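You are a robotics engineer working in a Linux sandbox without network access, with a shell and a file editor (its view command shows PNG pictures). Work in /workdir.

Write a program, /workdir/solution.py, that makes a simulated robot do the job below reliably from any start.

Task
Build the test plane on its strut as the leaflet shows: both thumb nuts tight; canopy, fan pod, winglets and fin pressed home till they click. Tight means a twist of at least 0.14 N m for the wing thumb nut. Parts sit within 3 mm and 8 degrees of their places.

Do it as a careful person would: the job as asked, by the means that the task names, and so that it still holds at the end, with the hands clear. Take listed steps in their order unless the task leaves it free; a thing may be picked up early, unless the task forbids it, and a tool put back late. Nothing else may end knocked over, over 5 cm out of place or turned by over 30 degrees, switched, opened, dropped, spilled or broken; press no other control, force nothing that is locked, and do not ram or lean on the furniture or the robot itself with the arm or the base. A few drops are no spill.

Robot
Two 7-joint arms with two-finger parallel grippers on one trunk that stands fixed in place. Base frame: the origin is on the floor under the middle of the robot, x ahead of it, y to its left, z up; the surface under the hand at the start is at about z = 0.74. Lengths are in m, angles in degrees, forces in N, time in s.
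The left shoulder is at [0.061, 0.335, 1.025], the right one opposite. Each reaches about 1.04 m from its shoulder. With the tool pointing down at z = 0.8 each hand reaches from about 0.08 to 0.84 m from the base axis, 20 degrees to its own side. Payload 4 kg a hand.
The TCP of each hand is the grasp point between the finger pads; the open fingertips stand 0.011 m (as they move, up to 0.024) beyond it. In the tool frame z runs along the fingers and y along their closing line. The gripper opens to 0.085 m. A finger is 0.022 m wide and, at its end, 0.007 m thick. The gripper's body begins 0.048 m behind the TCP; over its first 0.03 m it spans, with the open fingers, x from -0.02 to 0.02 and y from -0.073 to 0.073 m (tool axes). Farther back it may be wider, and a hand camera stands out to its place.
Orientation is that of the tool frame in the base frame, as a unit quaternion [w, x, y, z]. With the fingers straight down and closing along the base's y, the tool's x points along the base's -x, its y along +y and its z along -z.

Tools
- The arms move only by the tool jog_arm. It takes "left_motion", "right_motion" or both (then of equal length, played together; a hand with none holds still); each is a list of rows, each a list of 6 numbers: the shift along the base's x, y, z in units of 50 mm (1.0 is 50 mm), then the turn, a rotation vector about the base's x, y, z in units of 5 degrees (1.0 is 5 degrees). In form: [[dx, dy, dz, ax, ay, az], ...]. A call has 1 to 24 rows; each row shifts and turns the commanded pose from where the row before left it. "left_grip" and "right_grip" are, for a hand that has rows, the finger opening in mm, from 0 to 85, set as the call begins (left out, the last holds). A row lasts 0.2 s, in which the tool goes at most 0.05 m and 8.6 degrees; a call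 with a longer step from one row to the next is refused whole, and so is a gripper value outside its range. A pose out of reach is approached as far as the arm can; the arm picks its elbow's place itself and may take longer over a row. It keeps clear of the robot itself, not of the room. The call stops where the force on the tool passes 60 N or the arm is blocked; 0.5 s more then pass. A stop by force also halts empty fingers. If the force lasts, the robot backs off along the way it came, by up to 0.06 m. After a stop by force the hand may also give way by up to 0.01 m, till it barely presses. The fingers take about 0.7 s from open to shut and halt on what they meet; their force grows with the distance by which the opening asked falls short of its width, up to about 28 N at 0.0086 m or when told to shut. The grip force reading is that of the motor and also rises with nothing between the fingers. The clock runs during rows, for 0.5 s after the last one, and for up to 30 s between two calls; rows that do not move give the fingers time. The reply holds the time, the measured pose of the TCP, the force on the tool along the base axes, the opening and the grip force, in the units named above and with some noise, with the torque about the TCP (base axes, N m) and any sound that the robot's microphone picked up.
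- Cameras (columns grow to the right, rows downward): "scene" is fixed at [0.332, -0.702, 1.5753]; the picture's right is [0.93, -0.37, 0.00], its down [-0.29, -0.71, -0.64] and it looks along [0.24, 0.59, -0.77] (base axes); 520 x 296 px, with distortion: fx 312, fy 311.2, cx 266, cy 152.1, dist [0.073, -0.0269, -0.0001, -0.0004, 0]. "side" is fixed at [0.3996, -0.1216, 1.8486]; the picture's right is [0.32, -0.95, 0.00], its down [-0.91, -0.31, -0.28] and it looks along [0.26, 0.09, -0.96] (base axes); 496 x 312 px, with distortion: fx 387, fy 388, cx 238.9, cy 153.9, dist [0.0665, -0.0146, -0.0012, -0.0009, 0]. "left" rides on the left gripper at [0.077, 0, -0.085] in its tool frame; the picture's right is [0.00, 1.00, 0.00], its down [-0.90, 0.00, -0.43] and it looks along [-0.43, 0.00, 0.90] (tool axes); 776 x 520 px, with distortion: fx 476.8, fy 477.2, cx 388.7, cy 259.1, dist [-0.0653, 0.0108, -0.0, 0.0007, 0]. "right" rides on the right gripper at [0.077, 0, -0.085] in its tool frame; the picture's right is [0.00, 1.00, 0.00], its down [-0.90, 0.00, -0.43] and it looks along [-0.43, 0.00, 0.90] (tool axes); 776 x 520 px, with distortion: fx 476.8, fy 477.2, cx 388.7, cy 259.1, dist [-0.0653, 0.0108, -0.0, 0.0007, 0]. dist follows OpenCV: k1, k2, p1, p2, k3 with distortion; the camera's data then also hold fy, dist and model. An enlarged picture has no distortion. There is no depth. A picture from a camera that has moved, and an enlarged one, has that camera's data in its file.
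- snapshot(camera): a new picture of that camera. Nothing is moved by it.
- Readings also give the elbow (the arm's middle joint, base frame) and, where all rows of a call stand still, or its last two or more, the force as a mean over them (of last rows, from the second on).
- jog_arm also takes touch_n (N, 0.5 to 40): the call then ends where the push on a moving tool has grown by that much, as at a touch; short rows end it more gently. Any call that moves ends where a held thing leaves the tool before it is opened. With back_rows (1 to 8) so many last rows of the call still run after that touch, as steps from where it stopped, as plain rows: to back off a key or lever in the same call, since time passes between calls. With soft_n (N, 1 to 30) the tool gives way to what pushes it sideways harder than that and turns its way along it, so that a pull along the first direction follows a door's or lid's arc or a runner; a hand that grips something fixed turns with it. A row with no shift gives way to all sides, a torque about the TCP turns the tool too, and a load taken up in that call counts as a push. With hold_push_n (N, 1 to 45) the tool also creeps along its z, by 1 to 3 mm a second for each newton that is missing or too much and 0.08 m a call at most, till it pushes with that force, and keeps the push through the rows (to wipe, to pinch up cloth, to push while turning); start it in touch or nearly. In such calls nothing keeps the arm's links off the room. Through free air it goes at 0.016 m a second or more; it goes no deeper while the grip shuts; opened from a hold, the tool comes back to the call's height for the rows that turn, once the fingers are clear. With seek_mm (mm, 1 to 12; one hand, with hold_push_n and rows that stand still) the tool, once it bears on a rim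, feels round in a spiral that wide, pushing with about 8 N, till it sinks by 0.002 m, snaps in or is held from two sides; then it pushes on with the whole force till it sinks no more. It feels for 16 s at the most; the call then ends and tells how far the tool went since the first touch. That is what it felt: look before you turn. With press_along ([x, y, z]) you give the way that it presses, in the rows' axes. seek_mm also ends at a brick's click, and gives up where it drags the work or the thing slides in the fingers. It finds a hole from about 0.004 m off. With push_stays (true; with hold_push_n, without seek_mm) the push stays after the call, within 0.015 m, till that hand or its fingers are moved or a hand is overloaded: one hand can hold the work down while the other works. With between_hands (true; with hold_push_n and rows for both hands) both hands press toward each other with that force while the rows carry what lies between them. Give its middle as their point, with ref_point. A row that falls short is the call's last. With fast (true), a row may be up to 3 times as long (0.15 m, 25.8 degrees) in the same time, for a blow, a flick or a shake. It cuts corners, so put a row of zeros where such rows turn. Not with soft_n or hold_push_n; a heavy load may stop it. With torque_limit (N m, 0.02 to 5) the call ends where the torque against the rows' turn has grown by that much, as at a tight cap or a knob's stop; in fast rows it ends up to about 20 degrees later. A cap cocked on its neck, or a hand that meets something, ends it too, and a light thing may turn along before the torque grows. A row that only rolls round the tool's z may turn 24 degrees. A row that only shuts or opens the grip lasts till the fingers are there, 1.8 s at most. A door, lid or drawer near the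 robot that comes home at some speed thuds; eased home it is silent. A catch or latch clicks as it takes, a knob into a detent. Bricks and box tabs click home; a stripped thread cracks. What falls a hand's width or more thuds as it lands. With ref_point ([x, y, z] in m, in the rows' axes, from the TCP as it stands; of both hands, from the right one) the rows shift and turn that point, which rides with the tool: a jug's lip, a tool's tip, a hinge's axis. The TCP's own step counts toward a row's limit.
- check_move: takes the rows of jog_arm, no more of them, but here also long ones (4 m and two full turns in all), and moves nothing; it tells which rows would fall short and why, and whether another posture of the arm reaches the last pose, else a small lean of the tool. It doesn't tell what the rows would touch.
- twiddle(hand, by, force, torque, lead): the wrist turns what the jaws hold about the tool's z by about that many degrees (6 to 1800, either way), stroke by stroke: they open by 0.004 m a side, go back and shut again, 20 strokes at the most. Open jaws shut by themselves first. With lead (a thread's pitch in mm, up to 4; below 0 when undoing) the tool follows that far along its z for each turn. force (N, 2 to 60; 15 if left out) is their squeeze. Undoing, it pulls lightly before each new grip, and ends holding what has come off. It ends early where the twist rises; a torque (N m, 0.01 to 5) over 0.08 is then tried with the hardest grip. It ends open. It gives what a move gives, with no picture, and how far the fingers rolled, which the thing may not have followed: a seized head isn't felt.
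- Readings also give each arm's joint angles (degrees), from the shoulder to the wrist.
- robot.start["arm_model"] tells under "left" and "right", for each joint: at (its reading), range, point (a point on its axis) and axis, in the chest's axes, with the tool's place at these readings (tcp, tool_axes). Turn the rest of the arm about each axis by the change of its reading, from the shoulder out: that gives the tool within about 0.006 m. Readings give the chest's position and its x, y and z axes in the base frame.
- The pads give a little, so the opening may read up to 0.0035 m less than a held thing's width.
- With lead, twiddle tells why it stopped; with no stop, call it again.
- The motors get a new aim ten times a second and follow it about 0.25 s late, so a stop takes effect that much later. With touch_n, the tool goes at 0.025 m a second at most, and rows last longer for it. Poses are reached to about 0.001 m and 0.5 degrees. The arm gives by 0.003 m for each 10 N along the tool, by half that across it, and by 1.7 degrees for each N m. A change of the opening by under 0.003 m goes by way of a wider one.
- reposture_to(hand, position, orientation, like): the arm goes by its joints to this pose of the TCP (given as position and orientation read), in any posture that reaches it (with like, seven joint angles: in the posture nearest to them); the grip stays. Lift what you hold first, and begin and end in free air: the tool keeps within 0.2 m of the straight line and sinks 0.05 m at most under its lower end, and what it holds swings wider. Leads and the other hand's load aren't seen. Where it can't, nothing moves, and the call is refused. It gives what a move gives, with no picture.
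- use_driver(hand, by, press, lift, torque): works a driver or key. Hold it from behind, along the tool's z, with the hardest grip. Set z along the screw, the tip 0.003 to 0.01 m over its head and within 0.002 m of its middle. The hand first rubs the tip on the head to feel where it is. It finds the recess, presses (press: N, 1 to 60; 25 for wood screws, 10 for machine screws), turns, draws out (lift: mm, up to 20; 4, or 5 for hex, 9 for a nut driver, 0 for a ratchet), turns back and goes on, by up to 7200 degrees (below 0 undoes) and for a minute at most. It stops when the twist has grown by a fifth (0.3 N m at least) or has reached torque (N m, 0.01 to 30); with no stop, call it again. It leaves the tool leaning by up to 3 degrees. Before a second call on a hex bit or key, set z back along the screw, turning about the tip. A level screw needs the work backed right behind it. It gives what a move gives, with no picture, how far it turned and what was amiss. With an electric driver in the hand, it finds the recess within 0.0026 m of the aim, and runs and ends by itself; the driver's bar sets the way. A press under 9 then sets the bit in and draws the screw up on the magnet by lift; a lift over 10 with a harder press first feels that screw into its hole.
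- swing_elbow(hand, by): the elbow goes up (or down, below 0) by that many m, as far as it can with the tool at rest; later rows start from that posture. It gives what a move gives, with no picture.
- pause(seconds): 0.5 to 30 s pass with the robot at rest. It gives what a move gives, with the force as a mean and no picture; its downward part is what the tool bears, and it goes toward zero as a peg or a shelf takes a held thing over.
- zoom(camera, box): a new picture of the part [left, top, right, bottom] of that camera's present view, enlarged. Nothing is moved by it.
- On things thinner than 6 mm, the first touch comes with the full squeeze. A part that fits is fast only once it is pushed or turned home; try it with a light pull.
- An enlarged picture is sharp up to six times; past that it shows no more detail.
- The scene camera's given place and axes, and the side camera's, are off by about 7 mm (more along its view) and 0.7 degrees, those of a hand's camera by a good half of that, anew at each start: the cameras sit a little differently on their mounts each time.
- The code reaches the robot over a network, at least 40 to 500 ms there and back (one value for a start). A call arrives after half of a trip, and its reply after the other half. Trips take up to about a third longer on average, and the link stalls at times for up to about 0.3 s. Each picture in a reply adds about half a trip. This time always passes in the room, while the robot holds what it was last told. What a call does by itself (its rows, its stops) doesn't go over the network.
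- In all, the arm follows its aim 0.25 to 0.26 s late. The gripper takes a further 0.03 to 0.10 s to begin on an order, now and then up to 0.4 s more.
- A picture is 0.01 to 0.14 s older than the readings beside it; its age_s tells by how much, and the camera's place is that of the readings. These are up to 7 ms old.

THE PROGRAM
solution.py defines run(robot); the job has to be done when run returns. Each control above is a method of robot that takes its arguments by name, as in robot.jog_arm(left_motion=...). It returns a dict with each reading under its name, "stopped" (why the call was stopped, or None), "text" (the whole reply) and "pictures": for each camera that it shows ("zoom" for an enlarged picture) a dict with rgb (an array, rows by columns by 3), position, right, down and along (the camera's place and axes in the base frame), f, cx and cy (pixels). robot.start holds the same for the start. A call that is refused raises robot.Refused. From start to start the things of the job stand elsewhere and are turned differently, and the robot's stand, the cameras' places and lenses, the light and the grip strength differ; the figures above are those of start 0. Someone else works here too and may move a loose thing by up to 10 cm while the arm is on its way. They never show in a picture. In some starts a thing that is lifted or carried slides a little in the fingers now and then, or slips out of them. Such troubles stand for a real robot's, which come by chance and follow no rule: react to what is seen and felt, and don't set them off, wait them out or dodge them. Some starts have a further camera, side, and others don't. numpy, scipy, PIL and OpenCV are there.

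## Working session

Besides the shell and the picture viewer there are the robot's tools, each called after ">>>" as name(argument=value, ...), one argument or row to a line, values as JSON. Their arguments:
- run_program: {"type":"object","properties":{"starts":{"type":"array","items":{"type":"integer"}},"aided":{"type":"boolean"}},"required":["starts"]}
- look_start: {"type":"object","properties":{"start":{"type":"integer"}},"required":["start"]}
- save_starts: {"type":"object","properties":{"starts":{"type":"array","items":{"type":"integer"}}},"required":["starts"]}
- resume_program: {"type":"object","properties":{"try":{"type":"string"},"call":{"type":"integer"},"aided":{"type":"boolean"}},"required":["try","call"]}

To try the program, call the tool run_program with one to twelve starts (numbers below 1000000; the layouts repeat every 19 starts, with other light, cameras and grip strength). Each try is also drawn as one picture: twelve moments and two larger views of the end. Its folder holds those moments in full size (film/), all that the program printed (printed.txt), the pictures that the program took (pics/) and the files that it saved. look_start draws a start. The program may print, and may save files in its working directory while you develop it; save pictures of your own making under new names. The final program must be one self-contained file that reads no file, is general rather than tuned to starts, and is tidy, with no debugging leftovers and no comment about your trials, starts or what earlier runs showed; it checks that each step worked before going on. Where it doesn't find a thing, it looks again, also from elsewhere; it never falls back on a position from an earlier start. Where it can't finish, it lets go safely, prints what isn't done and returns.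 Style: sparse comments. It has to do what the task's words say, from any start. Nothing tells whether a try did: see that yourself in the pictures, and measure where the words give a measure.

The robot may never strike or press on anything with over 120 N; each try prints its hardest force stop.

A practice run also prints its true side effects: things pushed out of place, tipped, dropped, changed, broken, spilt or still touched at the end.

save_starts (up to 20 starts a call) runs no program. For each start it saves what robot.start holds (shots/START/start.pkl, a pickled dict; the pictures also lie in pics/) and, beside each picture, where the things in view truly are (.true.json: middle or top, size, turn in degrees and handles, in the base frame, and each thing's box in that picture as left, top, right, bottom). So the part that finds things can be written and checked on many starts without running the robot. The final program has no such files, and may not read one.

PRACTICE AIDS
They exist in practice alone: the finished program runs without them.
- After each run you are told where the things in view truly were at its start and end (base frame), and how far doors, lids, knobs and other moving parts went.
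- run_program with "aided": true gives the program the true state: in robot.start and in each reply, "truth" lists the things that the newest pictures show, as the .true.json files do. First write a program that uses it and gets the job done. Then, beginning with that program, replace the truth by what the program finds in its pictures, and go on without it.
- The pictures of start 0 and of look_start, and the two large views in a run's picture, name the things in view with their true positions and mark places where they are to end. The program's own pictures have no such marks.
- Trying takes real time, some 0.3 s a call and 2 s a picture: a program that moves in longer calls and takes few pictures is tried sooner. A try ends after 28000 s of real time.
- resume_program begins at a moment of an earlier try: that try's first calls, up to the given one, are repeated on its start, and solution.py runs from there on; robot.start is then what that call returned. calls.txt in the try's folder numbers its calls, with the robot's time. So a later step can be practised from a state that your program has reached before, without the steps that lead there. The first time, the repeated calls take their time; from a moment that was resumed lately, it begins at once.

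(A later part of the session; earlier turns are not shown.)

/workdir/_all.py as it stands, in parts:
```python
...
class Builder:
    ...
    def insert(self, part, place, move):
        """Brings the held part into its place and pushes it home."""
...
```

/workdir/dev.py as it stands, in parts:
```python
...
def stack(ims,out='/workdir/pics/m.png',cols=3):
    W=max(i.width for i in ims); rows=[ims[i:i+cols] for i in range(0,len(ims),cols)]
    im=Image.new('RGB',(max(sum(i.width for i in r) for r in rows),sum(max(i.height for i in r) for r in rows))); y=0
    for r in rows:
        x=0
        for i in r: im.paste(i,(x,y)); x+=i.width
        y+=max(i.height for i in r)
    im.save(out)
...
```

```bash
cd /workdir && sed -n '925,1085p' runs/033_start52/log.txt | cut -c1-230
```

```text
== SITS thumb nut [0.3 0.1 0.4] [-0.  -0.1  0.1] ([0.587, -0.006, 0.835], 143.0, 0)
-- state 596
== MOVE winglet right mount w4 sqTrue tilt 35/35 cost 1.6 from [ 672.5 -285.   752.1] [89.9  0.  -0. ] to [765.6 -10.5 824.5] [89.8 -0.   0.2]
#597 t1527 jog_ l motion=13 -> [ 299.6  331.5 1054.1] tilt1 F [0.6, -0.3, -0.6] w28.3 J [ 52. -28.]
#598 t1531 repo l  -> [ 300.5  330.3 1055.3] tilt0 F [-0.3, -0.2, -0.6] w28.3 J [ 1. -0.]
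#599 t1535 jog_ r motion=13 grip=18.0 -> [ 671.1 -340.   972. ] tilt35 F [0.5, 0.0, 0.2] w17.5 J [-13. 106.]
#600 t1536 jog_ r motion=6 -> [ 672.6 -340.5  846.9] tilt35 F [-0.5, 0.5, 0.4] w17.5 J [-12. 114.]
#601 picture v601 zoom
   fit check winglet score 0.98 n88 moved [-1.2 -0.5 -0. ] [ 0.3 -0.1 -0.1]
   alike 0.9 175
#602 t1543 jog_ r touch_n=4 motion=9 -> [ 672.5 -303.4  793.6] tilt35 F [0.8, 0.3, 0.5] w17.5 J [-13. 115.]
#603 t1544 jog_ r touch_n=4 motion=2 -> [ 672.4 -300.4  789.4] tilt35 F [0.3, 0.1, 0.0] w17.5 J [-13. 115.]
#604 t1546 jog_ r motion=3 grip=0.0 -> [ 672.6 -300.5  790.2] tilt35 F [0.9, 0.5, 0.8] w3.9 J [-13. 115.]
#605 t1550 jog_ r motion=15 -> [735.3 -30.4 971.6] tilt35 F [0.0, 0.1, 0.4] w3.9 J [-12.  78.]
#606 t1551 jog_ r motion=4 -> [765.5 -25.1 887.4] tilt35 F [-0.1, -0.2, -0.7] w3.9 J [-11.  80.]
#607 picture v607 zoom
   hold winglet !! SLID [-7.6 -1.2 -1.8] [ -0.  -18.1  -0. ] true ([0.5, -0.5, 0.7], 0, 0)
   fit aligned wing score 0.58 n117 moved [-0.2  0.8  0. ] [-0.  -0.  -0.1]
#608 t1553 jog_ r touch_n=8 motion=3 -> [765.2 -24.3 872.5] tilt53 F [1.0, 0.1, -0.5] w3.9 J [-22.  95.]
#609 t1554 jog_ r touch_n=4 motion=6 -> [765.8 -25.7 863.6] tilt53 F [0.8, -0.7, 3.0] w3.9 J [-22.  95.]
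#610 t1556 jog_ r hold_push_n=10 press_along=[-0.0, 0.0, -1.0] motion=6 -> [766.3 -26.1 863.1] tilt54 F [-1.7, -2.4, 9.5] w3.9 J [-22.  96.]
#611 t1558 jog_ r hold_push_n=16 press_along=[-0.0, 0.0, -1.0] motion=6 -> [766.  -26.5 863. ] tilt54 F [-5.5, -4.1, 15.1] w3.9 J [-23.  96.]
#612 t1559 jog_ r touch_n=8 motion=1 -> [766.  -25.3 863.9] tilt52 F [-1.0, -2.6, 7.8] w3.9 J [-22.  94.]
#613 t1560 jog_ r touch_n=4 motion=6 -> [765.7 -25.2 864.2] tilt53 F [0.5, -0.6, 1.6] w3.9 J [-22.  95.] stopped in row 3 (right hand): TOUCH; 
#614 t1562 jog_ r hold_push_n=10 press_along=[-0.0, 0.0, -1.0] motion=6 -> [765.6 -24.5 863.8] tilt53 F [-0.7, -1.8, 10.8] w3.9 J [-22.  95.]
#615 t1564 jog_ r hold_push_n=16 press_along=[-0.0, 0.0, -1.0] motion=6 -> [766.1 -25.  863.5] tilt53 F [-3.1, -4.1, 16.4] w3.9 J [-22.  95.]
#616 t1566 jog_ r touch_n=12 motion=4 -> [763.6 -23.1 870.1] tilt52 F [0.4, -0.3, 0.2] w3.9 J [-22.  94.]
#617 picture v617 zoom
   hold winglet !! SLID [-7.7 -1.1 -1.8] [ -0.  -17.3   0. ] true ([0.2, 0.5, 0.6], 17, 17)
   fit aligned wing score 0.61 n60 moved [-0.7  0.1 -0. ] [-0.  -0.  -0.1]
#618 t1568 jog_ r touch_n=8 motion=2 -> [764.6 -23.6 864.6] tilt53 F [0.7, 0.2, 1.4] w3.9 J [-22.  94.] stopped in row 2 (right hand): TOUCH; 
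#619 t1569 jog_ r touch_n=4 motion=6 -> [764.4 -23.8 864.5] tilt53 F [0.1, -1.1, 0.7] w3.9 J [-22.  95.] stopped in row 4 (right hand): TOUCH; 
#620 t1571 jog_ r hold_push_n=10 press_along=[-0.0, 0.0, -1.0] motion=6 -> [765.5 -24.2 864.2] tilt53 F [-2.0, -2.4, 9.3] w3.9 J [-22.  95.]
#621 t1572 jog_ r hold_push_n=16 press_along=[-0.0, 0.0, -1.0] motion=6 -> [766.2 -25.  863.9] tilt53 F [-2.4, -4.7, 16.6] w3.9 J [-23.  95.]
#622 t1574 jog_ r touch_n=8 motion=1 -> [765.7 -24.5 864.3] tilt52 F [-0.7, -2.7, 8.7] w3.9 J [-22.  94.]
#623 t1575 jog_ r touch_n=4 motion=6 -> [765.3 -24.7 864.7] tilt52 F [2.0, -0.5, 1.3] w3.9 J [-22.  94.] stopped in row 3 (right hand): TOUCH; 
#624 t1577 jog_ r hold_push_n=10 press_along=[-0.0, 0.0, -1.0] motion=6 -> [765.2 -24.5 864.2] tilt52 F [-0.7, -2.6, 10.0] w3.9 J [-22.  94.]
#625 t1578 jog_ r hold_push_n=16 press_along=[-0.0, 0.0, -1.0] motion=6 -> [766.  -25.1 863.7] tilt52 F [-0.9, -3.9, 16.2] w3.9 J [-22.  94.]
#626 t1580 jog_ r motion=1 grip=12.0 -> [766.4 -25.4 863.5] tilt52 F [-0.5, 0.4, 0.1] w11.9 J [-23.  94.]
#627 t1582 jog_ r motion=7 -> [763.5 -63.3 906.6] tilt34 F [0.0, 0.1, 0.1] w11.9 J [-13.  81.]
#628 picture v628 zoom
   fit aligned wing score 0.72 n274 moved [0.  0.5 0. ] [-0.  -0.  -0.2]
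   fit in_place winglet score 0.90 n111 moved [ 0.2 -0.4  0. ] [-0.9  0.3 -0.2]
   fit in_place winglet score 0.86 n136 moved [ 0.  -0.2 -0. ] [-0.6  0.1 -0.3]
   fit in_place winglet score 0.85 n131 moved [-0.1 -0.4 -0.1] [-0.8 -0.1 -0.1]
   fit in_place winglet score 0.82 n136 moved [-0.2 -0.2 -0.1] [-0.5 -0.4 -0.3]
   alike 0.87 171
== SITS winglet [ 0.2 -0.4  0. ] [-0.2  0.3 -0.9] ([0.765, -0.01, 0.844], -91.0, 61)
== PRESS
#629 t1586 jog_ r motion=11 grip=1.0 -> [723.8 -38.1 956. ] tilt10 F [0.5, -0.2, -0.4] w0.2 J [14.  3.]
#630 t1588 repo r  -> [726.1 -40.  970. ] tilt10 F [0.5, -0.7, 0.3] w0.2 J [0. 0.]
#631 t1589 jog_ r motion=4 -> [760.6 -25.1 898.2] tilt10 F [0.1, -0.1, 0.3] w0.2 J [1. 0.]
#632 t1592 jog_ r touch_n=2 motion=10 -> [760.9 -24.  883. ] tilt10 F [-0.6, -0.2, 0.4] w0.2 J [1. 0.]
#633 t1593 jog_ r motion=4 -> [750.8 -28.2 932.9] tilt10 F [0.4, 0.5, -1.1] w0.2 J [1. 0.]
!! NOT DONE winglet
!! TROUBLE the winglet is not home
!! step the winglet is not home
-- state 633
== MOVE winglet right mount w22 sqTrue tilt 23/23 cost 1.7 from [766.  -10.4 824.5] [89.7  0.3 -0.7] to [765.6 -10.5 824.5] [89.8 -0.   0.2]
#634 t1596 jog_ r motion=7 grip=36.0 -> [750.4 -55.2 971.1] tilt23 F [0.8, 0.1, 1.0] w35.8 J [ -7. -15.]
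#635 t1597 jog_ r motion=3 -> [756.9 -53.3 929.1] tilt23 F [0.0, -0.2, -0.4] w35.8 J [ -7. -14.]
#636 picture v636 zoom
   fit check winglet score 0.28 n175 moved [-0.1  0.  -0. ] [0. 0. 0.]
   alike 0.0 0
#637 t1601 jog_ r touch_n=4 motion=9 -> [762.5 -27.9 870.3] tilt24 F [0.0, -0.5, -0.4] w35.8 J [ -7. -13.]
#638 t1602 jog_ r touch_n=4 motion=2 -> [763.2 -25.8 865.8] tilt24 F [0.2, -1.1, -0.3] w35.8 J [ -7. -13.]
#639 t1603 jog_ r motion=1 -> [763.1 -25.8 865.9] tilt24 F [-1.1, 0.4, 1.2] w35.8 J [ -7. -13.]
#640 t1604 jog_ r motion=1 -> [763.  -27.4 865.8] tilt24 F [-0.6, -0.1, 0.4] w35.8 J [ -7. -13.]
#641 t1606 jog_ r motion=3 grip=0.0 -> [766.2 -34.8 871.8] tilt23 F [-0.7, -7.8, 6.1] w0.1 J [ -7. -13.]
#642 t1608 jog_ r motion=1 grip=36.0 -> [766.1 -34.9 872.2] tilt23 F [-0.5, 0.1, 0.2] w36.1 J [ -7. -13.]
#643 t1610 jog_ r motion=6 -> [756.3 -53.7 930.8] tilt23 F [0.0, 0.5, -0.6] w36.1 J [ -7. -14.]
!! TROUBLE the fingers missed the winglet
!! step the fingers missed the winglet
-- state 643
#644 t1611 jog_ r motion=5 grip=85.0 -> [745.  -28.3 969.8] tilt20 F [-0.3, 0.0, -0.2] w85.0 J [  3. -23.]
#645 t1612 jog_ r motion=2 -> [745.4 -28.1 953.3] tilt20 F [-0.4, -0.8, -0.4] w85.0 J [  2. -22.]
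#646 picture v646 zoom
   fit aligned wing score 0.66 n163 moved [0.1 0.9 0. ] [-0. -0. -0.]
   fit in_place winglet score 0.51 n110 moved [-0.  -0.3 -0.2] [-0.1  0.1  0. ]
   fit in_place winglet score 0.68 n164 moved [-0.  -1.5 -0.3] [-1.2  0.2 -0.2]
   fit in_place winglet score 0.67 n164 moved [-0.  -1.8 -0.4] [-1.2  0.2 -0.2]
   fit in_place winglet score 0.36 n181 moved [-0.  -0.1 -0.1] [-0.1  0.  -0. ]
   alike 0.51 297
#647 t1618 jog_ r motion=14 -> [ 299.1 -329.9 1054.1] tilt0 F [1.0, -0.9, 0.2] w85.0 J [ 7. -2.]
#648 t1622 jog_ l motion=20 grip=85.0 -> [726.6  -8.8 969.6] tilt15 F [0.7, -0.3, 0.3] w84.9 J [-30. 121.]
#649 t1624 repo l  -> [726.4  -7.3 970.4] tilt15 F [0.8, -0.4, -0.3] w84.9 J [ -0. 128.]
#650 t1625 jog_ l motion=2 -> [727.   -6.3 947.9] tilt15 F [0.1, -0.1, 0.1] w84.9 J [ -0. 128.]
#651 picture v651 zoom
   fit aligned wing score 0.73 n132 moved [ 0.2  0.8 -0. ] [-0. -0. -0.]
   fit in_place winglet score 0.16 n144 moved [ 0.1 -0.   0.1] [-0. -0. -0.]
   fit in_place winglet score 0.23 n202 moved [-0.1  0.3 -0.5] [0.2 0.3 0. ]
   fit in_place winglet score 0.37 n207 moved [ 0.2  0.8 -1.1] [ 0.5  0.5 -0. ]
   fit in_place winglet score 0.22 n231 moved [ 0.1  0.2 -0.4] [-0.   0.1 -0. ]
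   alike 0.69 704
!! NOT SITS winglet [-0.  -1.5  2.7] [-0.2  0.2 -1.2] ([0.767, -0.009, 0.843], -105.0, 63)
== PRESS
#652 t1631 jog_ l motion=21 -> [ 300.2  331.9 1053.9] tilt0 F [-0.4, -0.1, -0.1] w84.9 J [32. -9.]
#653 t1634 repo l  -> [ 300.4  330.  1054.9] tilt0 F [0.1, -0.4, 0.5] w84.9 J [ 3. -0.]
#654 t1637 jog_ r motion=12 grip=1.0 -> [728.3 -37.4 968.8] tilt10 F [0.3, 1.0, -0.4] w0.0 J [-2. -1.]
#655 t1638 jog_ r motion=4 -> [761.5 -24.7 901.1] tilt11 F [0.8, 0.3, 1.0] w0.0 J [-2. -0.]
#656 t1641 jog_ r touch_n=2 motion=10 -> [761.5 -24.7 884.6] tilt11 F [0.8, 0.0, -0.1] w0.0 J [-2. -0.]
#657 t1642 jog_ r motion=4 -> [753.9 -27.1 933.6] tilt11 F [0.3, 0.0, 0.6] w0.0 J [-2. -0.]
!! NOT DONE winglet
== MOVE winglet right mount w4 sqTrue tilt 35/35 cost 1.7 from [767.1 -10.5 827.1] [89.7  0.2 -1. ] to [765.6 -10.5 824.5] [89.8 -0.   0.2]
#658 t1649 jog_ r motion=18 grip=18.0 -> [747.8 -66.1 969.1] tilt35 F [-0.1, -0.3, 0.1] w17.9 J [ -9. -99.]
#659 t1650 jog_ r motion=3 -> [764.6 -64.  920.1] tilt35 F [0.3, -0.4, -0.6] w17.9 J [ -9. -97.]
#660 picture v660 zoom
   fit check winglet score 0.64 n128 moved [-0.1 -1.9 -0. ] [-0.1 -0.  -0.2]
   alike 0.79 80
#661 t1654 jog_ r touch_n=4 motion=9 -> [766.8 -26.2 866.5] tilt35 F [0.2, 0.4, 0.7] w17.9 J [ -9. -96.]
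#662 t1655 jog_ r touch_n=4 motion=2 -> [767.7 -23.9 862.3] tilt35 F [-1.0, 0.1, 0.2] w17.9 J [ -9. -96.]
#663 t1656 jog_ r motion=1 -> [767.9 -23.9 863.8] tilt35 F [-0.8, -0.7, 0.5] w17.9 J [ -9. -96.]
#664 t1657 jog_ r motion=3 grip=0.0 -> [765.7 -23.6 863.4] tilt35 F [-2.5, -0.9, 0.3] w3.7 J [ -9. -96.]
#665 t1659 jog_ r motion=6 -> [736.3 -30.1 969.8] tilt35 F [0.2, -0.1, -0.2] w3.7 J [  -9. -100.]
#666 t1660 jog_ r motion=4 -> [765.7 -24.2 884.6] tilt35 F [0.2, 0.0, -1.1] w3.7 J [ -9. -99.]
#667 picture v667 zoom
   hold winglet  [-0.1  0.2 -0. ] [-0.  0.  0.] true ([-2.7, -0.4, 4.8], 63, 0)
   fit aligned wing score 0.52 n270 moved [-0.6  0.3  0. ] [-0.  0.  0.]
#668 t1662 jog_ r touch_n=8 motion=2 -> [765.4 -24.4 867.9] tilt35 F [0.3, 0.6, -0.1] w3.7 J [ -9. -98.]
#669 t1664 jog_ r touch_n=4 motion=6 -> [765.8 -23.9 862.7] tilt35 F [-0.7, -0.1, 0.9] w3.7 J [ -9. -98.] stopped in row 6 (right hand): TOUCH; 
#670 t1666 jog_ r hold_push_n=10 press_along=[-0.0, 0.0, -1.0] motion=6 -> [766.2 -24.  862.2] tilt35 F [-3.2, -1.3, 9.3] w3.7 J [ -9. -97.]
#671 t1668 jog_ r hold_push_n=16 press_along=[-0.0, 0.0, -1.0] motion=6 -> [766.2 -23.9 862.2] tilt36 F [-6.1, -2.9, 16.8] w3.7 J [ -9. -97.]
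#672 t1669 jog_ r touch_n=8 motion=1 -> [765.8 -23.7 862.5] tilt35 F [-1.9, -0.8, 8.9] w3.7 J [ -9. -98.]
#673 t1670 jog_ r touch_n=4 motion=6 -> [765.2 -24.  862.6] tilt34 F [0.1, 0.9, 2.5] w3.7 J [ -9. -98.] stopped in row 3 (right hand): TOUCH; 
#674 t1672 jog_ r hold_push_n=10 press_along=[-0.0, 0.0, -1.0] motion=6 -> [765.5 -23.7 862.2] tilt35 F [-0.4, 0.3, 8.9] w3.7 J [ -9. -97.]
#675 t1674 jog_ r hold_push_n=16 press_along=[-0.0, 0.0, -1.0] motion=6 -> [766.  -23.9 862. ] tilt35 F [-3.4, -1.7, 16.1] w3.7 J [ -9. -97.]
#676 t1675 jog_ r touch_n=12 motion=4 -> [764.8 -25.6 865.7] tilt34 F [3.7, 0.3, -0.8] w3.7 J [ -8. -99.]
#677 picture v677 zoom
   hold winglet  [-0.2  0.  -0. ] [0. 0. 0.] true ([-2.5, -0.4, 4.5], 62, 1)
   fit aligned wing score 0.48 n241 moved [ 0.   0.2 -0. ] [-0. -0. -0.]
#678 t1677 jog_ r touch_n=8 motion=2 -> [764.7 -24.4 863. ] tilt35 F [2.5, -0.3, 1.6] w3.7 J [ -9. -98.] stopped in row 2 (right hand): TOUCH; 
#679 t1679 jog_ r touch_n=4 motion=6 -> [764.7 -24.1 862.9] tilt35 F [2.9, -0.7, 1.5] w3.7 J [ -8. -98.] stopped in row 4 (right hand): TOUCH; 
#680 t1680 jog_ r hold_push_n=10 press_along=[-0.0, 0.0, -1.0] motion=6 -> [765.3 -23.7 862.2] tilt35 F [-0.9, -1.0, 9.3] w3.7 J [ -9. -98.]
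#681 t1682 jog_ r hold_push_n=16 press_along=[-0.0, 0.0, -1.0] motion=6 -> [765.5 -23.7 862. ] tilt35 F [0.2, -1.7, 14.7] w3.7 J [ -9. -98.]
#682 t1683 jog_ r touch_n=8 motion=1 -> [765.  -23.6 862.2] tilt35 F [1.5, 0.4, 8.0] w3.7 J [ -9. -98.]
#683 t1684 jog_ r touch_n=4 motion=6 -> [764.6 -23.9 862.7] tilt34 F [3.1, 0.1, 0.9] w3.7 J [ -9. -98.] stopped in row 3 (right hand): TOUCH; 
#684 t1702 jog_ r hold_push_n=8 press_along=[-0.0, 0.0, -1.0] seek_mm=2.5 motion=6 -> [766.9 -24.1 862.3] tilt35 F [-4.0, 1.2, 8.6] w3.7 J [  -9. -100.] the right tool went since the first touch: [0.0022, -0.0001, -0.0003]
#685 t1702 jog_ r hold_push_n=10 press_along=[-0.0, 0.0, -1.0] motion=6 -> [767.  -24.1 862.3] tilt35 F [-3.2, 0.5, 9.3] w3.7 J [  -9. -100.] right hand out of reach, approached as far as the arm can: row 1 (row 1: joint 4 at its 
#686 t1703 jog_ r hold_push_n=16 press_along=[-0.0, 0.0, -1.0] motion=6 -> [767.  -24.1 862.3] tilt35 F [-3.3, 0.7, 8.1] w3.7 J [  -9. -100.] right hand out of reach, approached as far as the arm can: row 1 (row 1: joint 4 at its 
#687 t1705 jog_ r motion=1 grip=12.0 -> [766.5 -24.1 862.5] tilt35 F [0.1, 0.5, -0.2] w12.0 J [  -9. -100.]
#688 t1707 jog_ r motion=6 -> [768.8 -66.3 913.3] tilt35 F [0.1, -0.3, -0.2] w12.0 J [ -9. -99.]
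#689 picture v689 zoom
   fit aligned wing score 0.51 n248 moved [-0.2  0.4 -0. ] [-0. -0. -0.]
   fit in_place winglet score 0.83 n92 moved [ 0.  -0.6 -0.1] [ 0.  -0.   0.2]
   fit in_place winglet score 0.73 n133 moved [-0.  -0.6 -0.2] [ 0.1 -0.   0.1]
   fit in_place winglet score 0.71 n140 moved [-0.1 -0.5 -0.7] [ 0.3 -0.2  0.2]
   fit in_place winglet score 0.61 n162 moved [-0.  -0.8 -0.1] [-0.4 -0.   0.3]
   alike 0.84 181
== SITS winglet [ 0.  -0.6 -0.1] [ 0.2 -0.   0. ] ([0.765, -0.009, 0.843], -89.0, 62)
== PRESS
#690 t1715 jog_ r motion=18 grip=1.0 -> [727.4 -43.4 963. ] tilt11 F [0.5, -0.2, -0.5] w0.3 J [-4. -1.]
#691 t1716 repo r  -> [726.  -40.2 970.2] tilt11 F [-0.1, 0.0, 0.6] w0.3 J [0. 0.]
#692 t1717 jog_ r motion=4 -> [761.7 -25.1 898.2] tilt10 F [0.8, -0.2, 0.2] w0.3 J [0. 0.]
#693 t1720 jog_ r touch_n=2 motion=10 -> [762.  -24.8 883.1] tilt10 F [-0.2, -0.7, 0.1] w0.3 J [0. 0.]
#694 t1721 jog_ r motion=4 -> [751.1 -29.5 932.8] tilt10 F [-1.9, 0.0, 0.3] w0.3 J [0. 0.]
!! NOT DONE winglet
!! TROUBLE the winglet is not home
!! step the winglet is not home
```

```bash
cd /workdir && sed -n '180,270p' runs/033_start53/log.txt | cut -c1-420
```

```text
== DONE servo
-- state 102
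== MOVE servo right relay w32 sqTrue tilt 15/15 cost 1.7 from [ 846.5 -355.7  740. ] [-89.5   0.    0. ] to [440. -40. 740.] [-30.   0.   0.]
#103 t226 jog_ r motion=14 grip=46.0 -> [ 812.2 -354.8  969.6] tilt15 F [-0.1, -0.4, -0.4] w45.9 J [2. 4.]
#104 t228 jog_ r motion=6 -> [ 824.7 -356.   840.2] tilt15 F [-0.3, 0.0, -0.6] w45.9 J [2. 4.]
#105 picture v105 zoom
   fit check servo score 0.87 n195 moved [-0.7 -1.5  0. ] [-0.   0.   0.8]
   alike 0.75 554
#106 t234 jog_ r touch_n=4 motion=9 -> [ 840.6 -355.6  778.1] tilt15 F [1.2, -0.5, 0.0] w45.9 J [2. 5.]
#107 t235 jog_ r touch_n=4 motion=2 -> [ 841.2 -356.   773.1] tilt15 F [1.1, 0.3, 0.8] w45.9 J [2. 5.]
#108 t236 jog_ r motion=3 grip=0.0 -> [ 841.2 -356.   773.1] tilt15 F [0.3, 0.9, 1.0] w32.0 J [2. 5.]
#109 t241 jog_ r motion=20 -> [437.7 -44.7 971.2] tilt15 F [-0.6, 0.5, -0.5] w0.0 J [-20.  24.] heard: thud
#110 t242 repo r  -> [437.9 -44.7 971. ] tilt15 F [0.3, -0.3, 0.8] w0.0 J [-20.  24.] stopped (right hand): the held thing left the tool; 
#111 t244 jog_ r motion=7 -> [438.1 -44.5 791.9] tilt15 F [0.9, 0.6, -0.2] w0.0 J [-14.  21.]
!! TROUBLE a part slipped out of the fingers
!! step a part slipped out of the fingers
-- state 111
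#112 t248 jog_ r motion=14 grip=85.0 -> [439.9 -44.8 971.7] tilt15 F [-0.9, -0.6, -1.2] w85.0 J [ -1. -51.]
#113 t248 repo r  -> [439.8 -44.7 969.4] tilt15 F [0.1, 0.4, -0.1] w85.0 J [ -1. -51.]
#114 t250 jog_ r motion=3 -> [439.5 -43.8 933.7] tilt15 F [0.0, 1.3, 0.3] w85.0 J [ -0. -53.]
#115 picture v115 wide
  sightings servo 4 0 [[360.0, -29.0, 748.0]] true ([0.358, -0.03, 0.746], -63.0, 90)
  guesses [360. -29. 748.] [[0.69, 0.65], [0.75, 0.71]] 1.0s
#116 t255 jog_ r motion=14 grip=85.0 -> [359.8  -5.6 969.7] tilt5 F [0.8, 0.3, -0.3] w85.0 J [-25.  29.]
#117 t256 repo r  -> [359.6  -6.6 970.2] tilt5 F [0.8, -0.5, -0.4] w85.0 J [-3. 39.]
#118 t258 jog_ r motion=5 -> [360.   -5.9 853.3] tilt5 F [-0.4, -0.3, 0.4] w85.0 J [-1. 37.]
#119 picture v119 zoom
#120 t264 jog_ r motion=24 grip=85.0 -> [359.5 -46.4 969.9] tilt5 F [-0.1, -0.8, 0.7] w85.0 J [ 32. -92.]
#121 t265 jog_ r motion=3 grip=85.0 -> [359.9 -52.7 969.9] tilt5 F [-0.4, -0.6, 0.0] w85.0 J [  37. -115.]
#122 t267 repo r  -> [359.6 -53.3 969.9] tilt5 F [-0.7, 0.0, 0.4] w85.0 J [   1. -127.]
#123 t269 jog_ r motion=5 -> [359.5 -53.4 852.7] tilt5 F [-0.9, -0.5, -0.2] w85.0 J [   0. -124.]
#124 picture v124 zoom
  sightings servo 2 2 [[359.0, -28.0, 746.0]] true ([0.358, -0.03, 0.746], -63.0, 90)
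  guesses [359. -28. 746.] [[0.74, 0.7], [0.74, 0.7]] 1.9s
== FOUND servo [358.5 -29.3 746.3] up [ 0. -1.  0.] tilt 90 score 0.81 alike 0.83 10.0s true ([0.358, -0.03, 0.746], -63.0, 90)
== MOVE servo right relay w32 sqTrue tilt 25/65 cost 4.1 from [371.7 -22.7 746.3] [116.6  -0.  -90. ] to [440. -40. 740.] [0. 0. 0.]
#125 t285 jog_ r motion=24 grip=46.0 -> [339.9 -49.4 969.7] tilt16 F [0.5, 0.2, -0.5] w46.6 J [-30.   4.]
#126 t289 jog_ r motion=18 grip=46.0 -> [321.8 -45.9 970.2] tilt25 F [-0.5, -0.4, -0.6] w46.6 J [-69. 114.]
#127 t293 repo r  -> [323.9 -46.9 969.7] tilt25 F [0.1, -0.2, 0.3] w46.6 J [-12. 131.]
#128 t295 jog_ r motion=6 -> [324.4 -47.6 829. ] tilt25 F [0.0, -0.2, 0.3] w46.6 J [41. 90.]
#129 picture v129 zoom
   fit check servo score 0.85 n245 moved [-0.1 -0.   0.2] [ 0. -0. -0.]
   alike 0.89 771
#130 t299 jog_ r touch_n=4 motion=9 -> [348.1 -35.2 770.5] tilt25 F [0.1, -0.2, -0.7] w46.6 J [47. 96.]
#131 t300 jog_ r touch_n=4 motion=2 -> [349.7 -34.  765.6] tilt25 F [0.1, 0.1, -0.3] w46.6 J [47. 97.]
#132 t302 jog_ r motion=3 grip=0.0 -> [349.5 -34.1 765.8] tilt25 F [-0.3, -1.4, 0.1] w32.0 J [47. 97.]
#133 t305 jog_ r motion=8 -> [349.4 -33.3 970.3] tilt25 F [-0.3, 0.3, -0.6] w32.0 J [-22. 132.]
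!! REFUSED reposture_to {'hand': 'right', 'position': [0.44019304414890637, -0.06001308856843392, 0.97], 'orientation': [np.float64(-0.37992819659091526), np.float64(0.5963678105290182), np.float64(0.5963678105290181), np.float64(0.3799281965909152)], 'like': [-1.4800696331196246, 33.12006323847696, 0.0, 118.42223759254159, 103.76576875558487, -68.87534608829327, -30.708368307802942]} it found no way there; nothing m
#134 t306 jog_ r motion=1 -> [350.3 -34.3 970.5] tilt25 F [-0.4, -0.1, 0.5] w32.0 J [-22. 131.]
#135 t307 repo r  -> [350.2 -34.2 969.8] tilt25 F [0.3, -0.2, -0.7] w32.0 J [ -3. 136.]
#136 t309 jog_ r motion=8 -> [350.3 -33.8 784. ] tilt25 F [0.0, 0.0, -0.4] w32.0 J [ 36. 109.]
#137 t310 jog_ r touch_n=2 motion=3 -> [349.3 -34.9 771.3] tilt25 F [-1.4, -0.5, -1.1] w32.0 J [ 38. 110.]
#138 t312 jog_ r touch_n=1.5 motion=7 -> [349.1 -34.2 765.9] tilt25 F [0.1, 0.1, -0.2] w32.0 J [ 38. 110.] stopped in row 6 (right hand): TOUCH; 
#139 t313 jog_ r motion=1 grip=46.0 -> [349.1 -34.3 765.9] tilt25 F [-0.4, -0.9, -0.4] w46.0 J [ 38. 110.]
#140 t315 jog_ r motion=6 -> [322.  -47.7 829.1] tilt25 F [-0.4, 0.7, -0.7] w46.0 J [ 35. 109.]
#141 picture v141 zoom
   fit check servo score 0.84 n243 moved [-0.3 -0.   0.3] [ 0.   0.4 -0. ]
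   alike 0.89 770
!! TROUBLE the right arm refuses: it found no way there; nothing moved
!! step the right arm refuses: it found no way there; nothing moved
-- state 141
== MOVE servo right relay w32 sqTrue tilt 25/65 cost 4.1 from [371.4 -23.2 746.4] [116.3  -0.  -90. ] to [400. -80. 740.] [30.  0.  0.]
#142 t317 jog_ r motion=5 grip=46.0 -> [321.9 -47.5 969.6] tilt25 F [0.4, 0.6, -0.2] w46.0 J [  2. 133.]
#143 t318 repo r  -> [322.8 -47.6 970. ] tilt25 F [0.1, 0.0, 0.1] w46.0 J [  2. 132.]
#144 t320 jog_ r motion=6 -> [323.2 -47.6 829.6] tilt25 F [-0.4, 0.5, -0.9] w46.0 J [40. 92.]
#145 picture v145 zoom
   fit check servo score 0.86 n243 moved [-0.1 -0.   0.1] [ 0.   0.1 -0. ]
   alike 0.9 769
#146 t325 jog_ r touch_n=4 motion=9 -> [348.  -35.9 770.6] tilt25 F [0.7, -0.4, -0.8] w46.0 J [46. 98.]
#147 t326 jog_ r touch_n=4 motion=2 -> [349.8 -35.1 765.8] tilt25 F [-0.3, 0.0, 0.4] w46.0 J [46. 98.]
#148 t327 jog_ r motion=3 grip=0.0 -> [349.5 -34.9 766. ] tilt25 F [-0.9, 0.7, 0.1] w32.0 J [46. 97.]
#149 t330 jog_ r motion=8 -> [348.3 -35.5 970.4] tilt25 F [-1.1, -0.6, -0.1] w32.0 J [-19. 131.]
!! REFUSED reposture_to {'hand': 'right', 'position': [0.4099361056315988, -0.09740244298480824, 0.97], 'orientation': [np.float64(-0.46531511027177885), np.float64(0.42169572290644286), np.float64(0.7303984174084459), np.float64(0.2686498041734119)], 'like': [-1.1254521456175404, 42.10319353667306, 0.0, 96.59216236016411, 129.11694268455582, -89.52745734598133, -34.40628775138117]} it found no way there; nothing mov
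#150 t331 jog_ r motion=1 -> [350.1 -34.8 970. ] tilt25 F [0.5, 0.4, 0.1] w32.0 J [-19. 132.]
#151 t333 repo r  -> [349.4 -34.6 969.6] tilt25 F [0.2, 0.0, -0.4] w32.0 J [ -3. 136.]
#152 t335 jog_ r motion=8 -> [349.5 -34.1 785.1] tilt25 F [0.0, 0.1, 0.1] w32.0 J [ 37. 108.]
#153 t336 jog_ r touch_n=2 motion=3 -> [349.  -34.7 771.2] tilt25 F [-0.2, 0.0, -0.7] w32.0 J [ 38. 109.]
#154 t338 jog_ r touch_n=1.5 motion=7 -> [348.9 -34.4 765.8] tilt25 F [0.2, 0.1, -0.5] w32.0 J [ 38. 109.] stopped in row 7 (right hand): TOUCH; 
#155 t339 jog_ r motion=1 grip=46.0 -> [348.9 -34.3 765.8] tilt25 F [-0.3, 0.4, 0.0] w46.0 J [ 38. 109.]
#156 t341 jog_ r motion=6 -> [322.1 -46.7 829.7] tilt25 F [-0.4, -0.3, -0.3] w46.0 J [ 35. 107.]
#157 picture v157 zoom
   fit check servo score 0.83 n250 moved [ 0.2 -0.  -0.1] [ 0.  -0.6  0. ]
   alike 0.88 769
!! TROUBLE the right arm refuses: it found no way there; nothing moved
!! step the right arm refuses: it found no way there; nothing moved
```

```bash
cd /workdir && cat dev.py r3.py; sed -n '38,104p' runs/033_start52/log.txt | cut -c1-200
```

```text
import os; os.environ['OMP_NUM_THREADS']=os.environ['OPENBLAS_NUM_THREADS']='1'
import glob,pickle,sys,time
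from PIL import Image, ImageDraw
def load(upto='z'):
    g={}
    src=''.join(open(f).read() for f in sorted(glob.glob('/workdir/src/*.py')) if f.split('/')[-1][0]<=upto)
    (not os.path.exists('/workdir/_all.py') or open('/workdir/_all.py').read()!=src) and open('/workdir/_all.py','w').write(src)
load()
from _all import *
def pk(f): return pickle.load(open(f,'rb'))
def overlay(view,items,crop=True,size=600,others=(),gain=1.3):
    pts=[]
    for shape,T in items:
        s=shape.seen_edges(apply(inv(T),view.T[:3,3])); X=apply(T,shape.at[s]); X=X[~view.hidden(X,others)]
        pts.append(view.project(X))
    pts=np.vstack(pts)
    if crop and len(pts): lo=np.maximum(pts.min(0)-12,0).astype(int); hi=np.minimum(pts.max(0)+12,view.size).astype(int)
    else: lo=np.zeros(2,int); hi=view.size
    sc=size/max(hi-lo)
    im=Image.fromarray(np.clip(view.rgb[lo[1]:hi[1],lo[0]:hi[0]]*float(gain),0,255).astype(np.uint8)).resize(tuple(((hi-lo)*sc).astype(int)),Image.BICUBIC)
    d=ImageDraw.Draw(im)
    for p in (pts-lo+0.5)*sc-0.5: d.rectangle([p[0]-0.5,p[1]-0.5,p[0]+0.5,p[1]+0.5],fill=(255,0,255))
    return im
def stack(ims,out='/workdir/pics/m.png',cols=3):
    W=max(i.width for i in ims); rows=[ims[i:i+cols] for i in range(0,len(ims),cols)]
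    im=Image.new('RGB',(max(sum(i.width for i in r) for r in rows),sum(max(i.height for i in r) for r in rows))); y=0
    for r in rows:
        x=0
        for i in r: im.paste(i,(x,y)); x+=i.width
        y+=max(i.height for i in r)
    im.save(out)
def desc(T): return f"{np.round(T[:3,3]*1000,2)} ypr {np.round(Rotation.from_matrix(T[:3,:3]).as_euler('ZYX',degrees=True),2)}"
def rect(view,T,ra,rb,res=0.1,grid=5,gain=1.3):
    """picture rectified on the xy plane of pose T (mm)"""
    A=np.arange(ra[0],ra[1],res); B=np.arange(rb[1],rb[0],-res)
    X=np.stack(np.broadcast_arrays(A[None,:],B[:,None],0.),-1)*MM
    uv=view.project(apply(T,X)).astype(np.float32)
    im=Image.fromarray(np.clip(cv2.remap(view.rgb,uv[...,0],uv[...,1],cv2.INTER_CUBIC)*gain,0,255).astype(np.uint8))
    d=ImageDraw.Draw(im)
    for g in np.arange(np.ceil(ra[0]/grid),ra[1]/grid)*grid:
        x=(g-ra[0])/res; d.text((x-3,0),f'{g:.0f}',fill=(255,255,0))
        for h in np.arange(np.ceil(rb[0]/grid),rb[1]/grid)*grid:
            y=(rb[1]-h)/res; d.line([x-2,y,x+2,y],fill=(255,0,255)); d.line([x,y-2,x,y+2],fill=(255,0,255))
    for h in np.arange(np.ceil(rb[0]/grid),rb[1]/grid)*grid: d.text((0,(rb[1]-h)/res-5),f'{h:.0f}',fill=(255,255,0))
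    return im
def fit_dims(build,P,groups,reach=1.0,free=None,prior=1.5):
    """one Gauss-Newton step on the dimensions P; groups: (views,T)"""
    from scipy.spatial import cKDTree
    shape=build(**P); keys=[k for k in P if free is None or k in free]
    D=[]
    for k in keys:
        s2=build(**{**P,k:P[k]+0.02})
        key=lambda s:np.c_[s.at*1000,3*np.abs(s.along),2*(s.n1+s.n2)]
        j=cKDTree(key(s2)).query(key(shape))[1]
        d=(s2.at[j]-shape.at); d-=s2.along[j]*(d*s2.along[j]).sum(1)[:,None]; d/=0.02
        d[norm(d)>3*MM]=0; D.append(d)
    rows=[]; n=len(keys); ng=len(groups)
    for gi,(views,T,slack) in enumerate(groups):
        for v in views:
            e=find_edges(v,shape,T,reach*MM)
            if e is None: continue
            J=np.stack([((v.project(e["at"]+1e-4*a)-e["pixels"])*e["normal"]).sum(1) for a in np.eye(3)],1)/1e-4/e['scale']
            A=np.zeros((len(J),n+6*ng))
            A[:,:n]=np.stack([((d[e['seen']]@T[:3,:3].T)*J).sum(1) for d in D],1)*prior
            A[:,n+6*gi:n+6*gi+6]=np.c_[J,np.cross(e['at']-T[:3,3],J)]*slack
            rows.append(np.c_[A,e['offset']/e['scale'],e['strength']])
    rows=np.vstack(rows); A,r,s=rows[:,:-2],rows[:,-2],rows[:,-1]; step=np.zeros(A.shape[1])
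    for width in np.array([.8,.5,.35,.3,.3])*reach*MM:
        w=s/(1+((r-A@step)/width)**2)**2/(0.5*MM)**2
        step=np.linalg.solve(A.T@(A*w[:,None])+np.eye(len(step)),A.T@(w*r))
    return {**P,**{k:round(float(P[k]+prior*step[i]),2) for i,k in enumerate(keys)}}
def fingers(pic):
    R=Rotation.from_quat(np.roll(pic['quat'],-1)).as_matrix()
    return [(FING,pose(pic['tcp'],R))]
FING=Shape([box(15,(39,60),(-60,14)),box(15,(-60,-39),(-60,14))])
import json
NAMES={'nose weight':'nose weight','flight battery':'battery','receiver':'receiver','tail servo':'servo','main wing':'wing','tailplane':'tailplane','aerial':'aerial','canopy':'canopy','fan pod':'fan pod','tail fin':'fin','wing thumb nut':'thumb nut','winglet':'winglet'}
def load_views(folder,pat='*'):
    mounts={'left':np.eye(4),'right':np.eye(4)}; V={}
    for f in sorted(glob.glob(f'{folder}/{pat}.pkl')):
        n=f.split('/')[-1][:-4]
        if not n.startswith(('left','right')): continue
        d=pk(f); v=View(d,mounts[n.split('_')[0]]); v.tool=d['tool']; v.blockers=[(gripper(round(d['opening']),False),d['tool'])]; V[n]=v
    return V
def true_things(s):
    best=[]
    for f in glob.glob(f'/workdir/shots/{s%19}/pics/*.true.json'):
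        t=json.load(open(f))['things']
        if len(t)>len(best): best=t
    out=[]
    for t in best:
        if t['name'] in NAMES:
            n=NAMES[t['name']]; R=turn(EZ,t['yaw']+180); out.append((n,pose(np.array(t['centre'])-R@SHAPES[n].middle,R),t['tilt']))
    fin=[t for t in best if 'fin' in t['name']][0]['centre']
    return out,pose([fin[0]+0.04,fin[1]+0.278,0.82],turn(EZ,90))
def run_view(folder,name):
    d=pk(f'/workdir/runs/{folder}/{name}.pk'); d['rgb']=np.array(Image.open(f'/workdir/runs/{folder}/{name}.jpg'))
    v=View(d,d['mount']); v.blockers=[(gripper(round(d['opening']),False),d['tool'])]; v.tool=d['tool']; v.name=name; return v
def run_fits(folder,name): return [f for f in pk(f'/workdir/runs/{folder}/fits.pk') if f[0]==name]
def shape_of(k): return FUSELAGE if k in('joined','fuselage') else RACK if k=='rack' else SHAPES[k]
def survey_of(folder):
    st=pk(sorted(glob.glob(f'/workdir/runs/{folder}/state*.pk'))[0]); first=int(sorted(glob.glob(f'/workdir/runs/{folder}/state*.pk'))[0][-6:-3]); V=[]
    for f in sorted(glob.glob(f'/workdir/runs/{folder}/v*.pk')):
        n=f.split('/')[-1][:-3]
        if int(n[1:])<=first:
            v=run_view(folder,n); m,o,_=st['hands'][pk(f)['side']=='right']; v.mount=m; v.stated=shifted(v.stated,-o); V.append(v)
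    return st,V
def scene_of(st):
    sc=Scene(st['plane'],leaflet()); sc.rack=st['rack']
    sc.floor=Floor([],[]); sc.floor.bare=st['floor'][0]; sc.floor.top=np.where(st['floor'][1]<0.745,TABLE_Z,st['floor'][1].astype(float))
    for p,x in zip(sc.parts,st['parts']): p.__dict__.update(x)
    sc.filled={sc.places[i]:sc.parts[j] for i,j in st['filled'].items()}; return sc
from dev import *
folder,name=sys.argv[1:3]
v=run_view(folder,name); ims=[overlay(v,[(SHAPES['wing'],pose([9,9,9]))],crop=False,size=700)] if 0 else [Image.fromarray(v.rgb).resize((700,469))]
for f in run_fits(folder,name):
    print(f[1],f[4],desc(f[2]),desc(f[3]))
    if f[1]!='joined':
        if f[4]!='slid': ims.append(overlay(v,[(shape_of(f[1]),f[2])],size=450,gain=2))
        ims.append(overlay(v,[(shape_of(f[1]),f[3])],size=450,gain=2))
stack(ims,cols=4)
#37 t77 jog_ l motion=4 -> [624.2  -9.5 906.3] tilt0 F [0.4, 0.2, 0.2] w85.1 J [  15. -120.]
#38 picture v038 wide
   fit calibrate fuselage score 0.60 n3562 moved [ 5.  -0.1 -0.2] [-0.  -0.   0.2]
   fit find_racked aerial score 0.33 n452 moved [ 0.7 -0.5 -0. ] [-0.   0.1  0. ]
   alike 0.78 1579
   fit find_racked winglet score 0.38 n700 moved [-0.6 -0.2  0.1] [-0.1  0.1 -0.1]
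   alike 0.86 1967
   alike 0.0 0
   fit find_racked winglet score 0.41 n784 moved [-0.6 -0.1  0.1] [-0.2  0.1  0.2]
   alike 0.88 1972
   fit find_racked fin score 0.41 n872 moved [-0.6 -0.2  0.1] [-0.2  0.7  0.2]
   alike 0.74 4068
  recognise wing 14 () {} [562.  270.  756.2] [-98.8   0.8  -0.4] 2.8s
  recognise tailplane 14 () {} [606.9 410.7 741.4] [112.6 -12.3  -2.4] 0.4s
  recognise canopy 14 () {} [477.  -14.7 740.2] [-8.9  0.  -0. ] 0.5s
  recognise battery 14 () {} [ 655.3 -162.7  740.1] [94.8  0.  -0. ] 0.2s
  recognise fan pod 14 () {} [ 774.2 -319.5  740. ] [-146.5   -0.     0. ] 1.4s
  recognise servo 14 () {} [ 764.3 -244.2  739.8] [143.9   0.   -0. ] 2.5s
  recognise servo 14 () {} False 2.2s
  recognise receiver 14 () {} [ 557.4 -177.6  740.1] [93.8  0.  -0. ] 0.4s
  recognise nose weight 14 () {} [391.7 -84.5 740.1] [179.8   0.   -0. ] 0.5s
  recognise thumb nut 14 () {} [525.  -96.1 740. ] [-0.  0. -0.] 0.4s
  recognise thumb nut 14 () {} [ 762.3 -119.5  739.9] [ 0. -0. -0.] 0.5s
-- state 38
#39 t99 jog_ l motion=14 -> [ 299.9  330.4 1054.8] tilt0 F [0.3, 0.9, -0.6] w85.1 J [14. -3.]
#40 t100 jog_ r motion=5 grip=85.0 -> [ 494.5 -310.1 1050.7] tilt20 F [-0.2, 1.0, 1.0] w85.2 J [10. -2.]
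#41 picture v041 wide
  sightings servo 5 0 [[685.0, 28.0, 748.0]] true ([0.43, -0.482, 0.755], -143.0, 0)
  guesses [685.  28. 748.] [[0.0, 0.0], [0.0, 0.0]] 0.2s
#42 t103 jog_ r motion=7 grip=85.0 -> [ 765.2 -310.2 1049.4] tilt20 F [0.7, 0.0, 0.5] w85.2 J [13.  3.]
#43 picture v043 wide
  sightings servo 26 5 [] true ([0.43, -0.482, 0.755], -143.0, 0)
#44 t107 jog_ r motion=11 -> [ 296.8 -329.4 1052.3] tilt0 F [0.0, 1.5, -0.6] w85.2 J [ 9. -3.]
#45 t109 jog_ l motion=11 grip=85.0 -> [ 766.6  261.1 1053.5] tilt20 F [0.2, -0.2, 0.2] w85.1 J [13. -2.]
#46 picture v046 wide
  sightings servo 20 31 [] true ([0.43, -0.482, 0.755], -143.0, 0)
#47 t113 jog_ l motion=7 grip=85.0 -> [ 496.8  261.  1051.9] tilt20 F [-0.5, 0.4, -0.2] w85.1 J [ 16. -12.]
#48 picture v048 wide
  sightings servo 8 51 [[584.0, 345.0, 750.0], [664.0, 345.0, 751.0], [636.0, 327.0, 843.0], [540.0, 239.0, 751.0]] true ([0.43, -0.482, 0.755], -143.0, 0)
  guesses [584. 345. 750.] [[0.62, 0.61], [0.61, 0.61]] 1.7s
#49 t119 jog_ l motion=12 grip=85.0 -> [582.9 368.7 970.1] tilt5 F [-0.5, 0.2, -0.1] w85.1 J [ 31. -68.]
#50 t122 repo l  -> [585.1 367.6 970.8] tilt5 F [0.3, 0.2, -0.4] w85.1 J [  2. -80.]
#51 t123 jog_ l motion=5 -> [584.3 367.6 859.9] tilt5 F [0.1, 0.5, 1.5] w85.1 J [  2. -78.]
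#52 picture v052 zoom
#53 t129 jog_ l motion=24 grip=85.0 -> [584.8 327.7 970.4] tilt5 F [0.1, -1.1, -0.7] w85.1 J [-32.  48.]
#54 t130 jog_ l motion=3 grip=85.0 -> [585.2 321.6 970.5] tilt5 F [0.7, -0.8, -0.3] w85.1 J [-39.  67.]
#55 t133 repo l  -> [585.3 321.7 970.2] tilt5 F [-0.8, 0.0, 0.2] w85.1 J [-1. 84.]
#56 t135 jog_ l motion=5 -> [585.5 321.5 859.6] tilt5 F [0.4, 0.0, 0.2] w85.1 J [-1. 82.]
#57 picture v057 zoom
  sightings servo 2 2 [[585.0, 345.0, 746.0]] true ([0.43, -0.482, 0.755], -143.0, 0)
  guesses [585. 345. 746.] [[0.7, 0.68], [0.7, 0.68]] 1.1s
!! NOT IDENTIFIED servo [584.5 345.4 750.4] up [0. 0. 1.] tilt 0 score 0.02 alike 0.32 8.5s true ([0.763, -0.244, 0.755], -36.0, 0)
  guesses [664. 345. 751.] [[0.59, 0.59], [0.61, 0.6]] 2.0s
#58 t151 jog_ l motion=24 grip=85.0 -> [655.  363.5 968.8] tilt5 F [0.0, 1.4, 0.1] w85.1 J [ 29. -49.]
#59 t152 jog_ l motion=3 grip=85.0 -> [666.1 370.1 969.2] tilt5 F [0.3, 0.2, 0.2] w85.1 J [ 35. -70.]
#60 t155 repo l  -> [664.9 370.1 969.9] tilt5 F [-0.5, -0.3, 0.9] w85.1 J [  1. -83.]
#61 t156 jog_ l motion=5 -> [663.9 370.  863.5] tilt5 F [-0.4, -0.2, -0.8] w85.1 J [  2. -81.]
#62 picture v062 zoom
#63 t162 jog_ l motion=24 grip=85.0 -> [663.8 329.8 970.3] tilt5 F [0.0, 0.5, -0.1] w85.1 J [-25.  54.]
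#64 t163 jog_ l motion=3 grip=85.0 -> [664.8 323.9 970. ] tilt5 F [-0.2, 0.2, -0.5] w85.1 J [-30.  75.]
#65 t165 repo l  -> [664.1 323.5 970.3] tilt5 F [0.2, 0.3, 0.2] w85.1 J [-1. 86.]
#66 t167 jog_ l motion=5 -> [664.4 323.3 862.7] tilt5 F [0.5, -0.1, -0.2] w85.1 J [-1. 84.]
#67 picture v067 zoom
  sightings servo 2 2 [[665.0, 346.0, 747.0]] true ([0.43, -0.482, 0.755], -143.0, 0)
  guesses [665. 346. 747.] [[0.69, 0.68], [0.68, 0.67]] 1.3s
== FOUND servo [664.7 342.5 752.6] up [ 0.54  0.   -0.84] tilt 148 score 0.55 alike 0.71 8.0s true ([0.763, -0.244, 0.755], -36.0, 0)
== MOVE nose weight left mount w22 sqTrue tilt 0/0 cost 0.4 from [391.7 -84.5 740.1] [179.8   0.   -0. ] to [625.2 117.6 815.4] [89.9 -0.  -0. ]
```

```bash
cd /workdir && cat > /tmp/m1.py <<'E'
import sys; sys.path.insert(0,'/workdir')
from dev import *
f='033_start52'
ims=[Image.open(f'/workdir/runs/{f}/{n}.jpg').resize((582,390)) for n in ('v041','v048','v062','v067','v607','v628')]
stack(ims,cols=3)
E
python3 /tmp/m1.py
```

```text
(no output)
```

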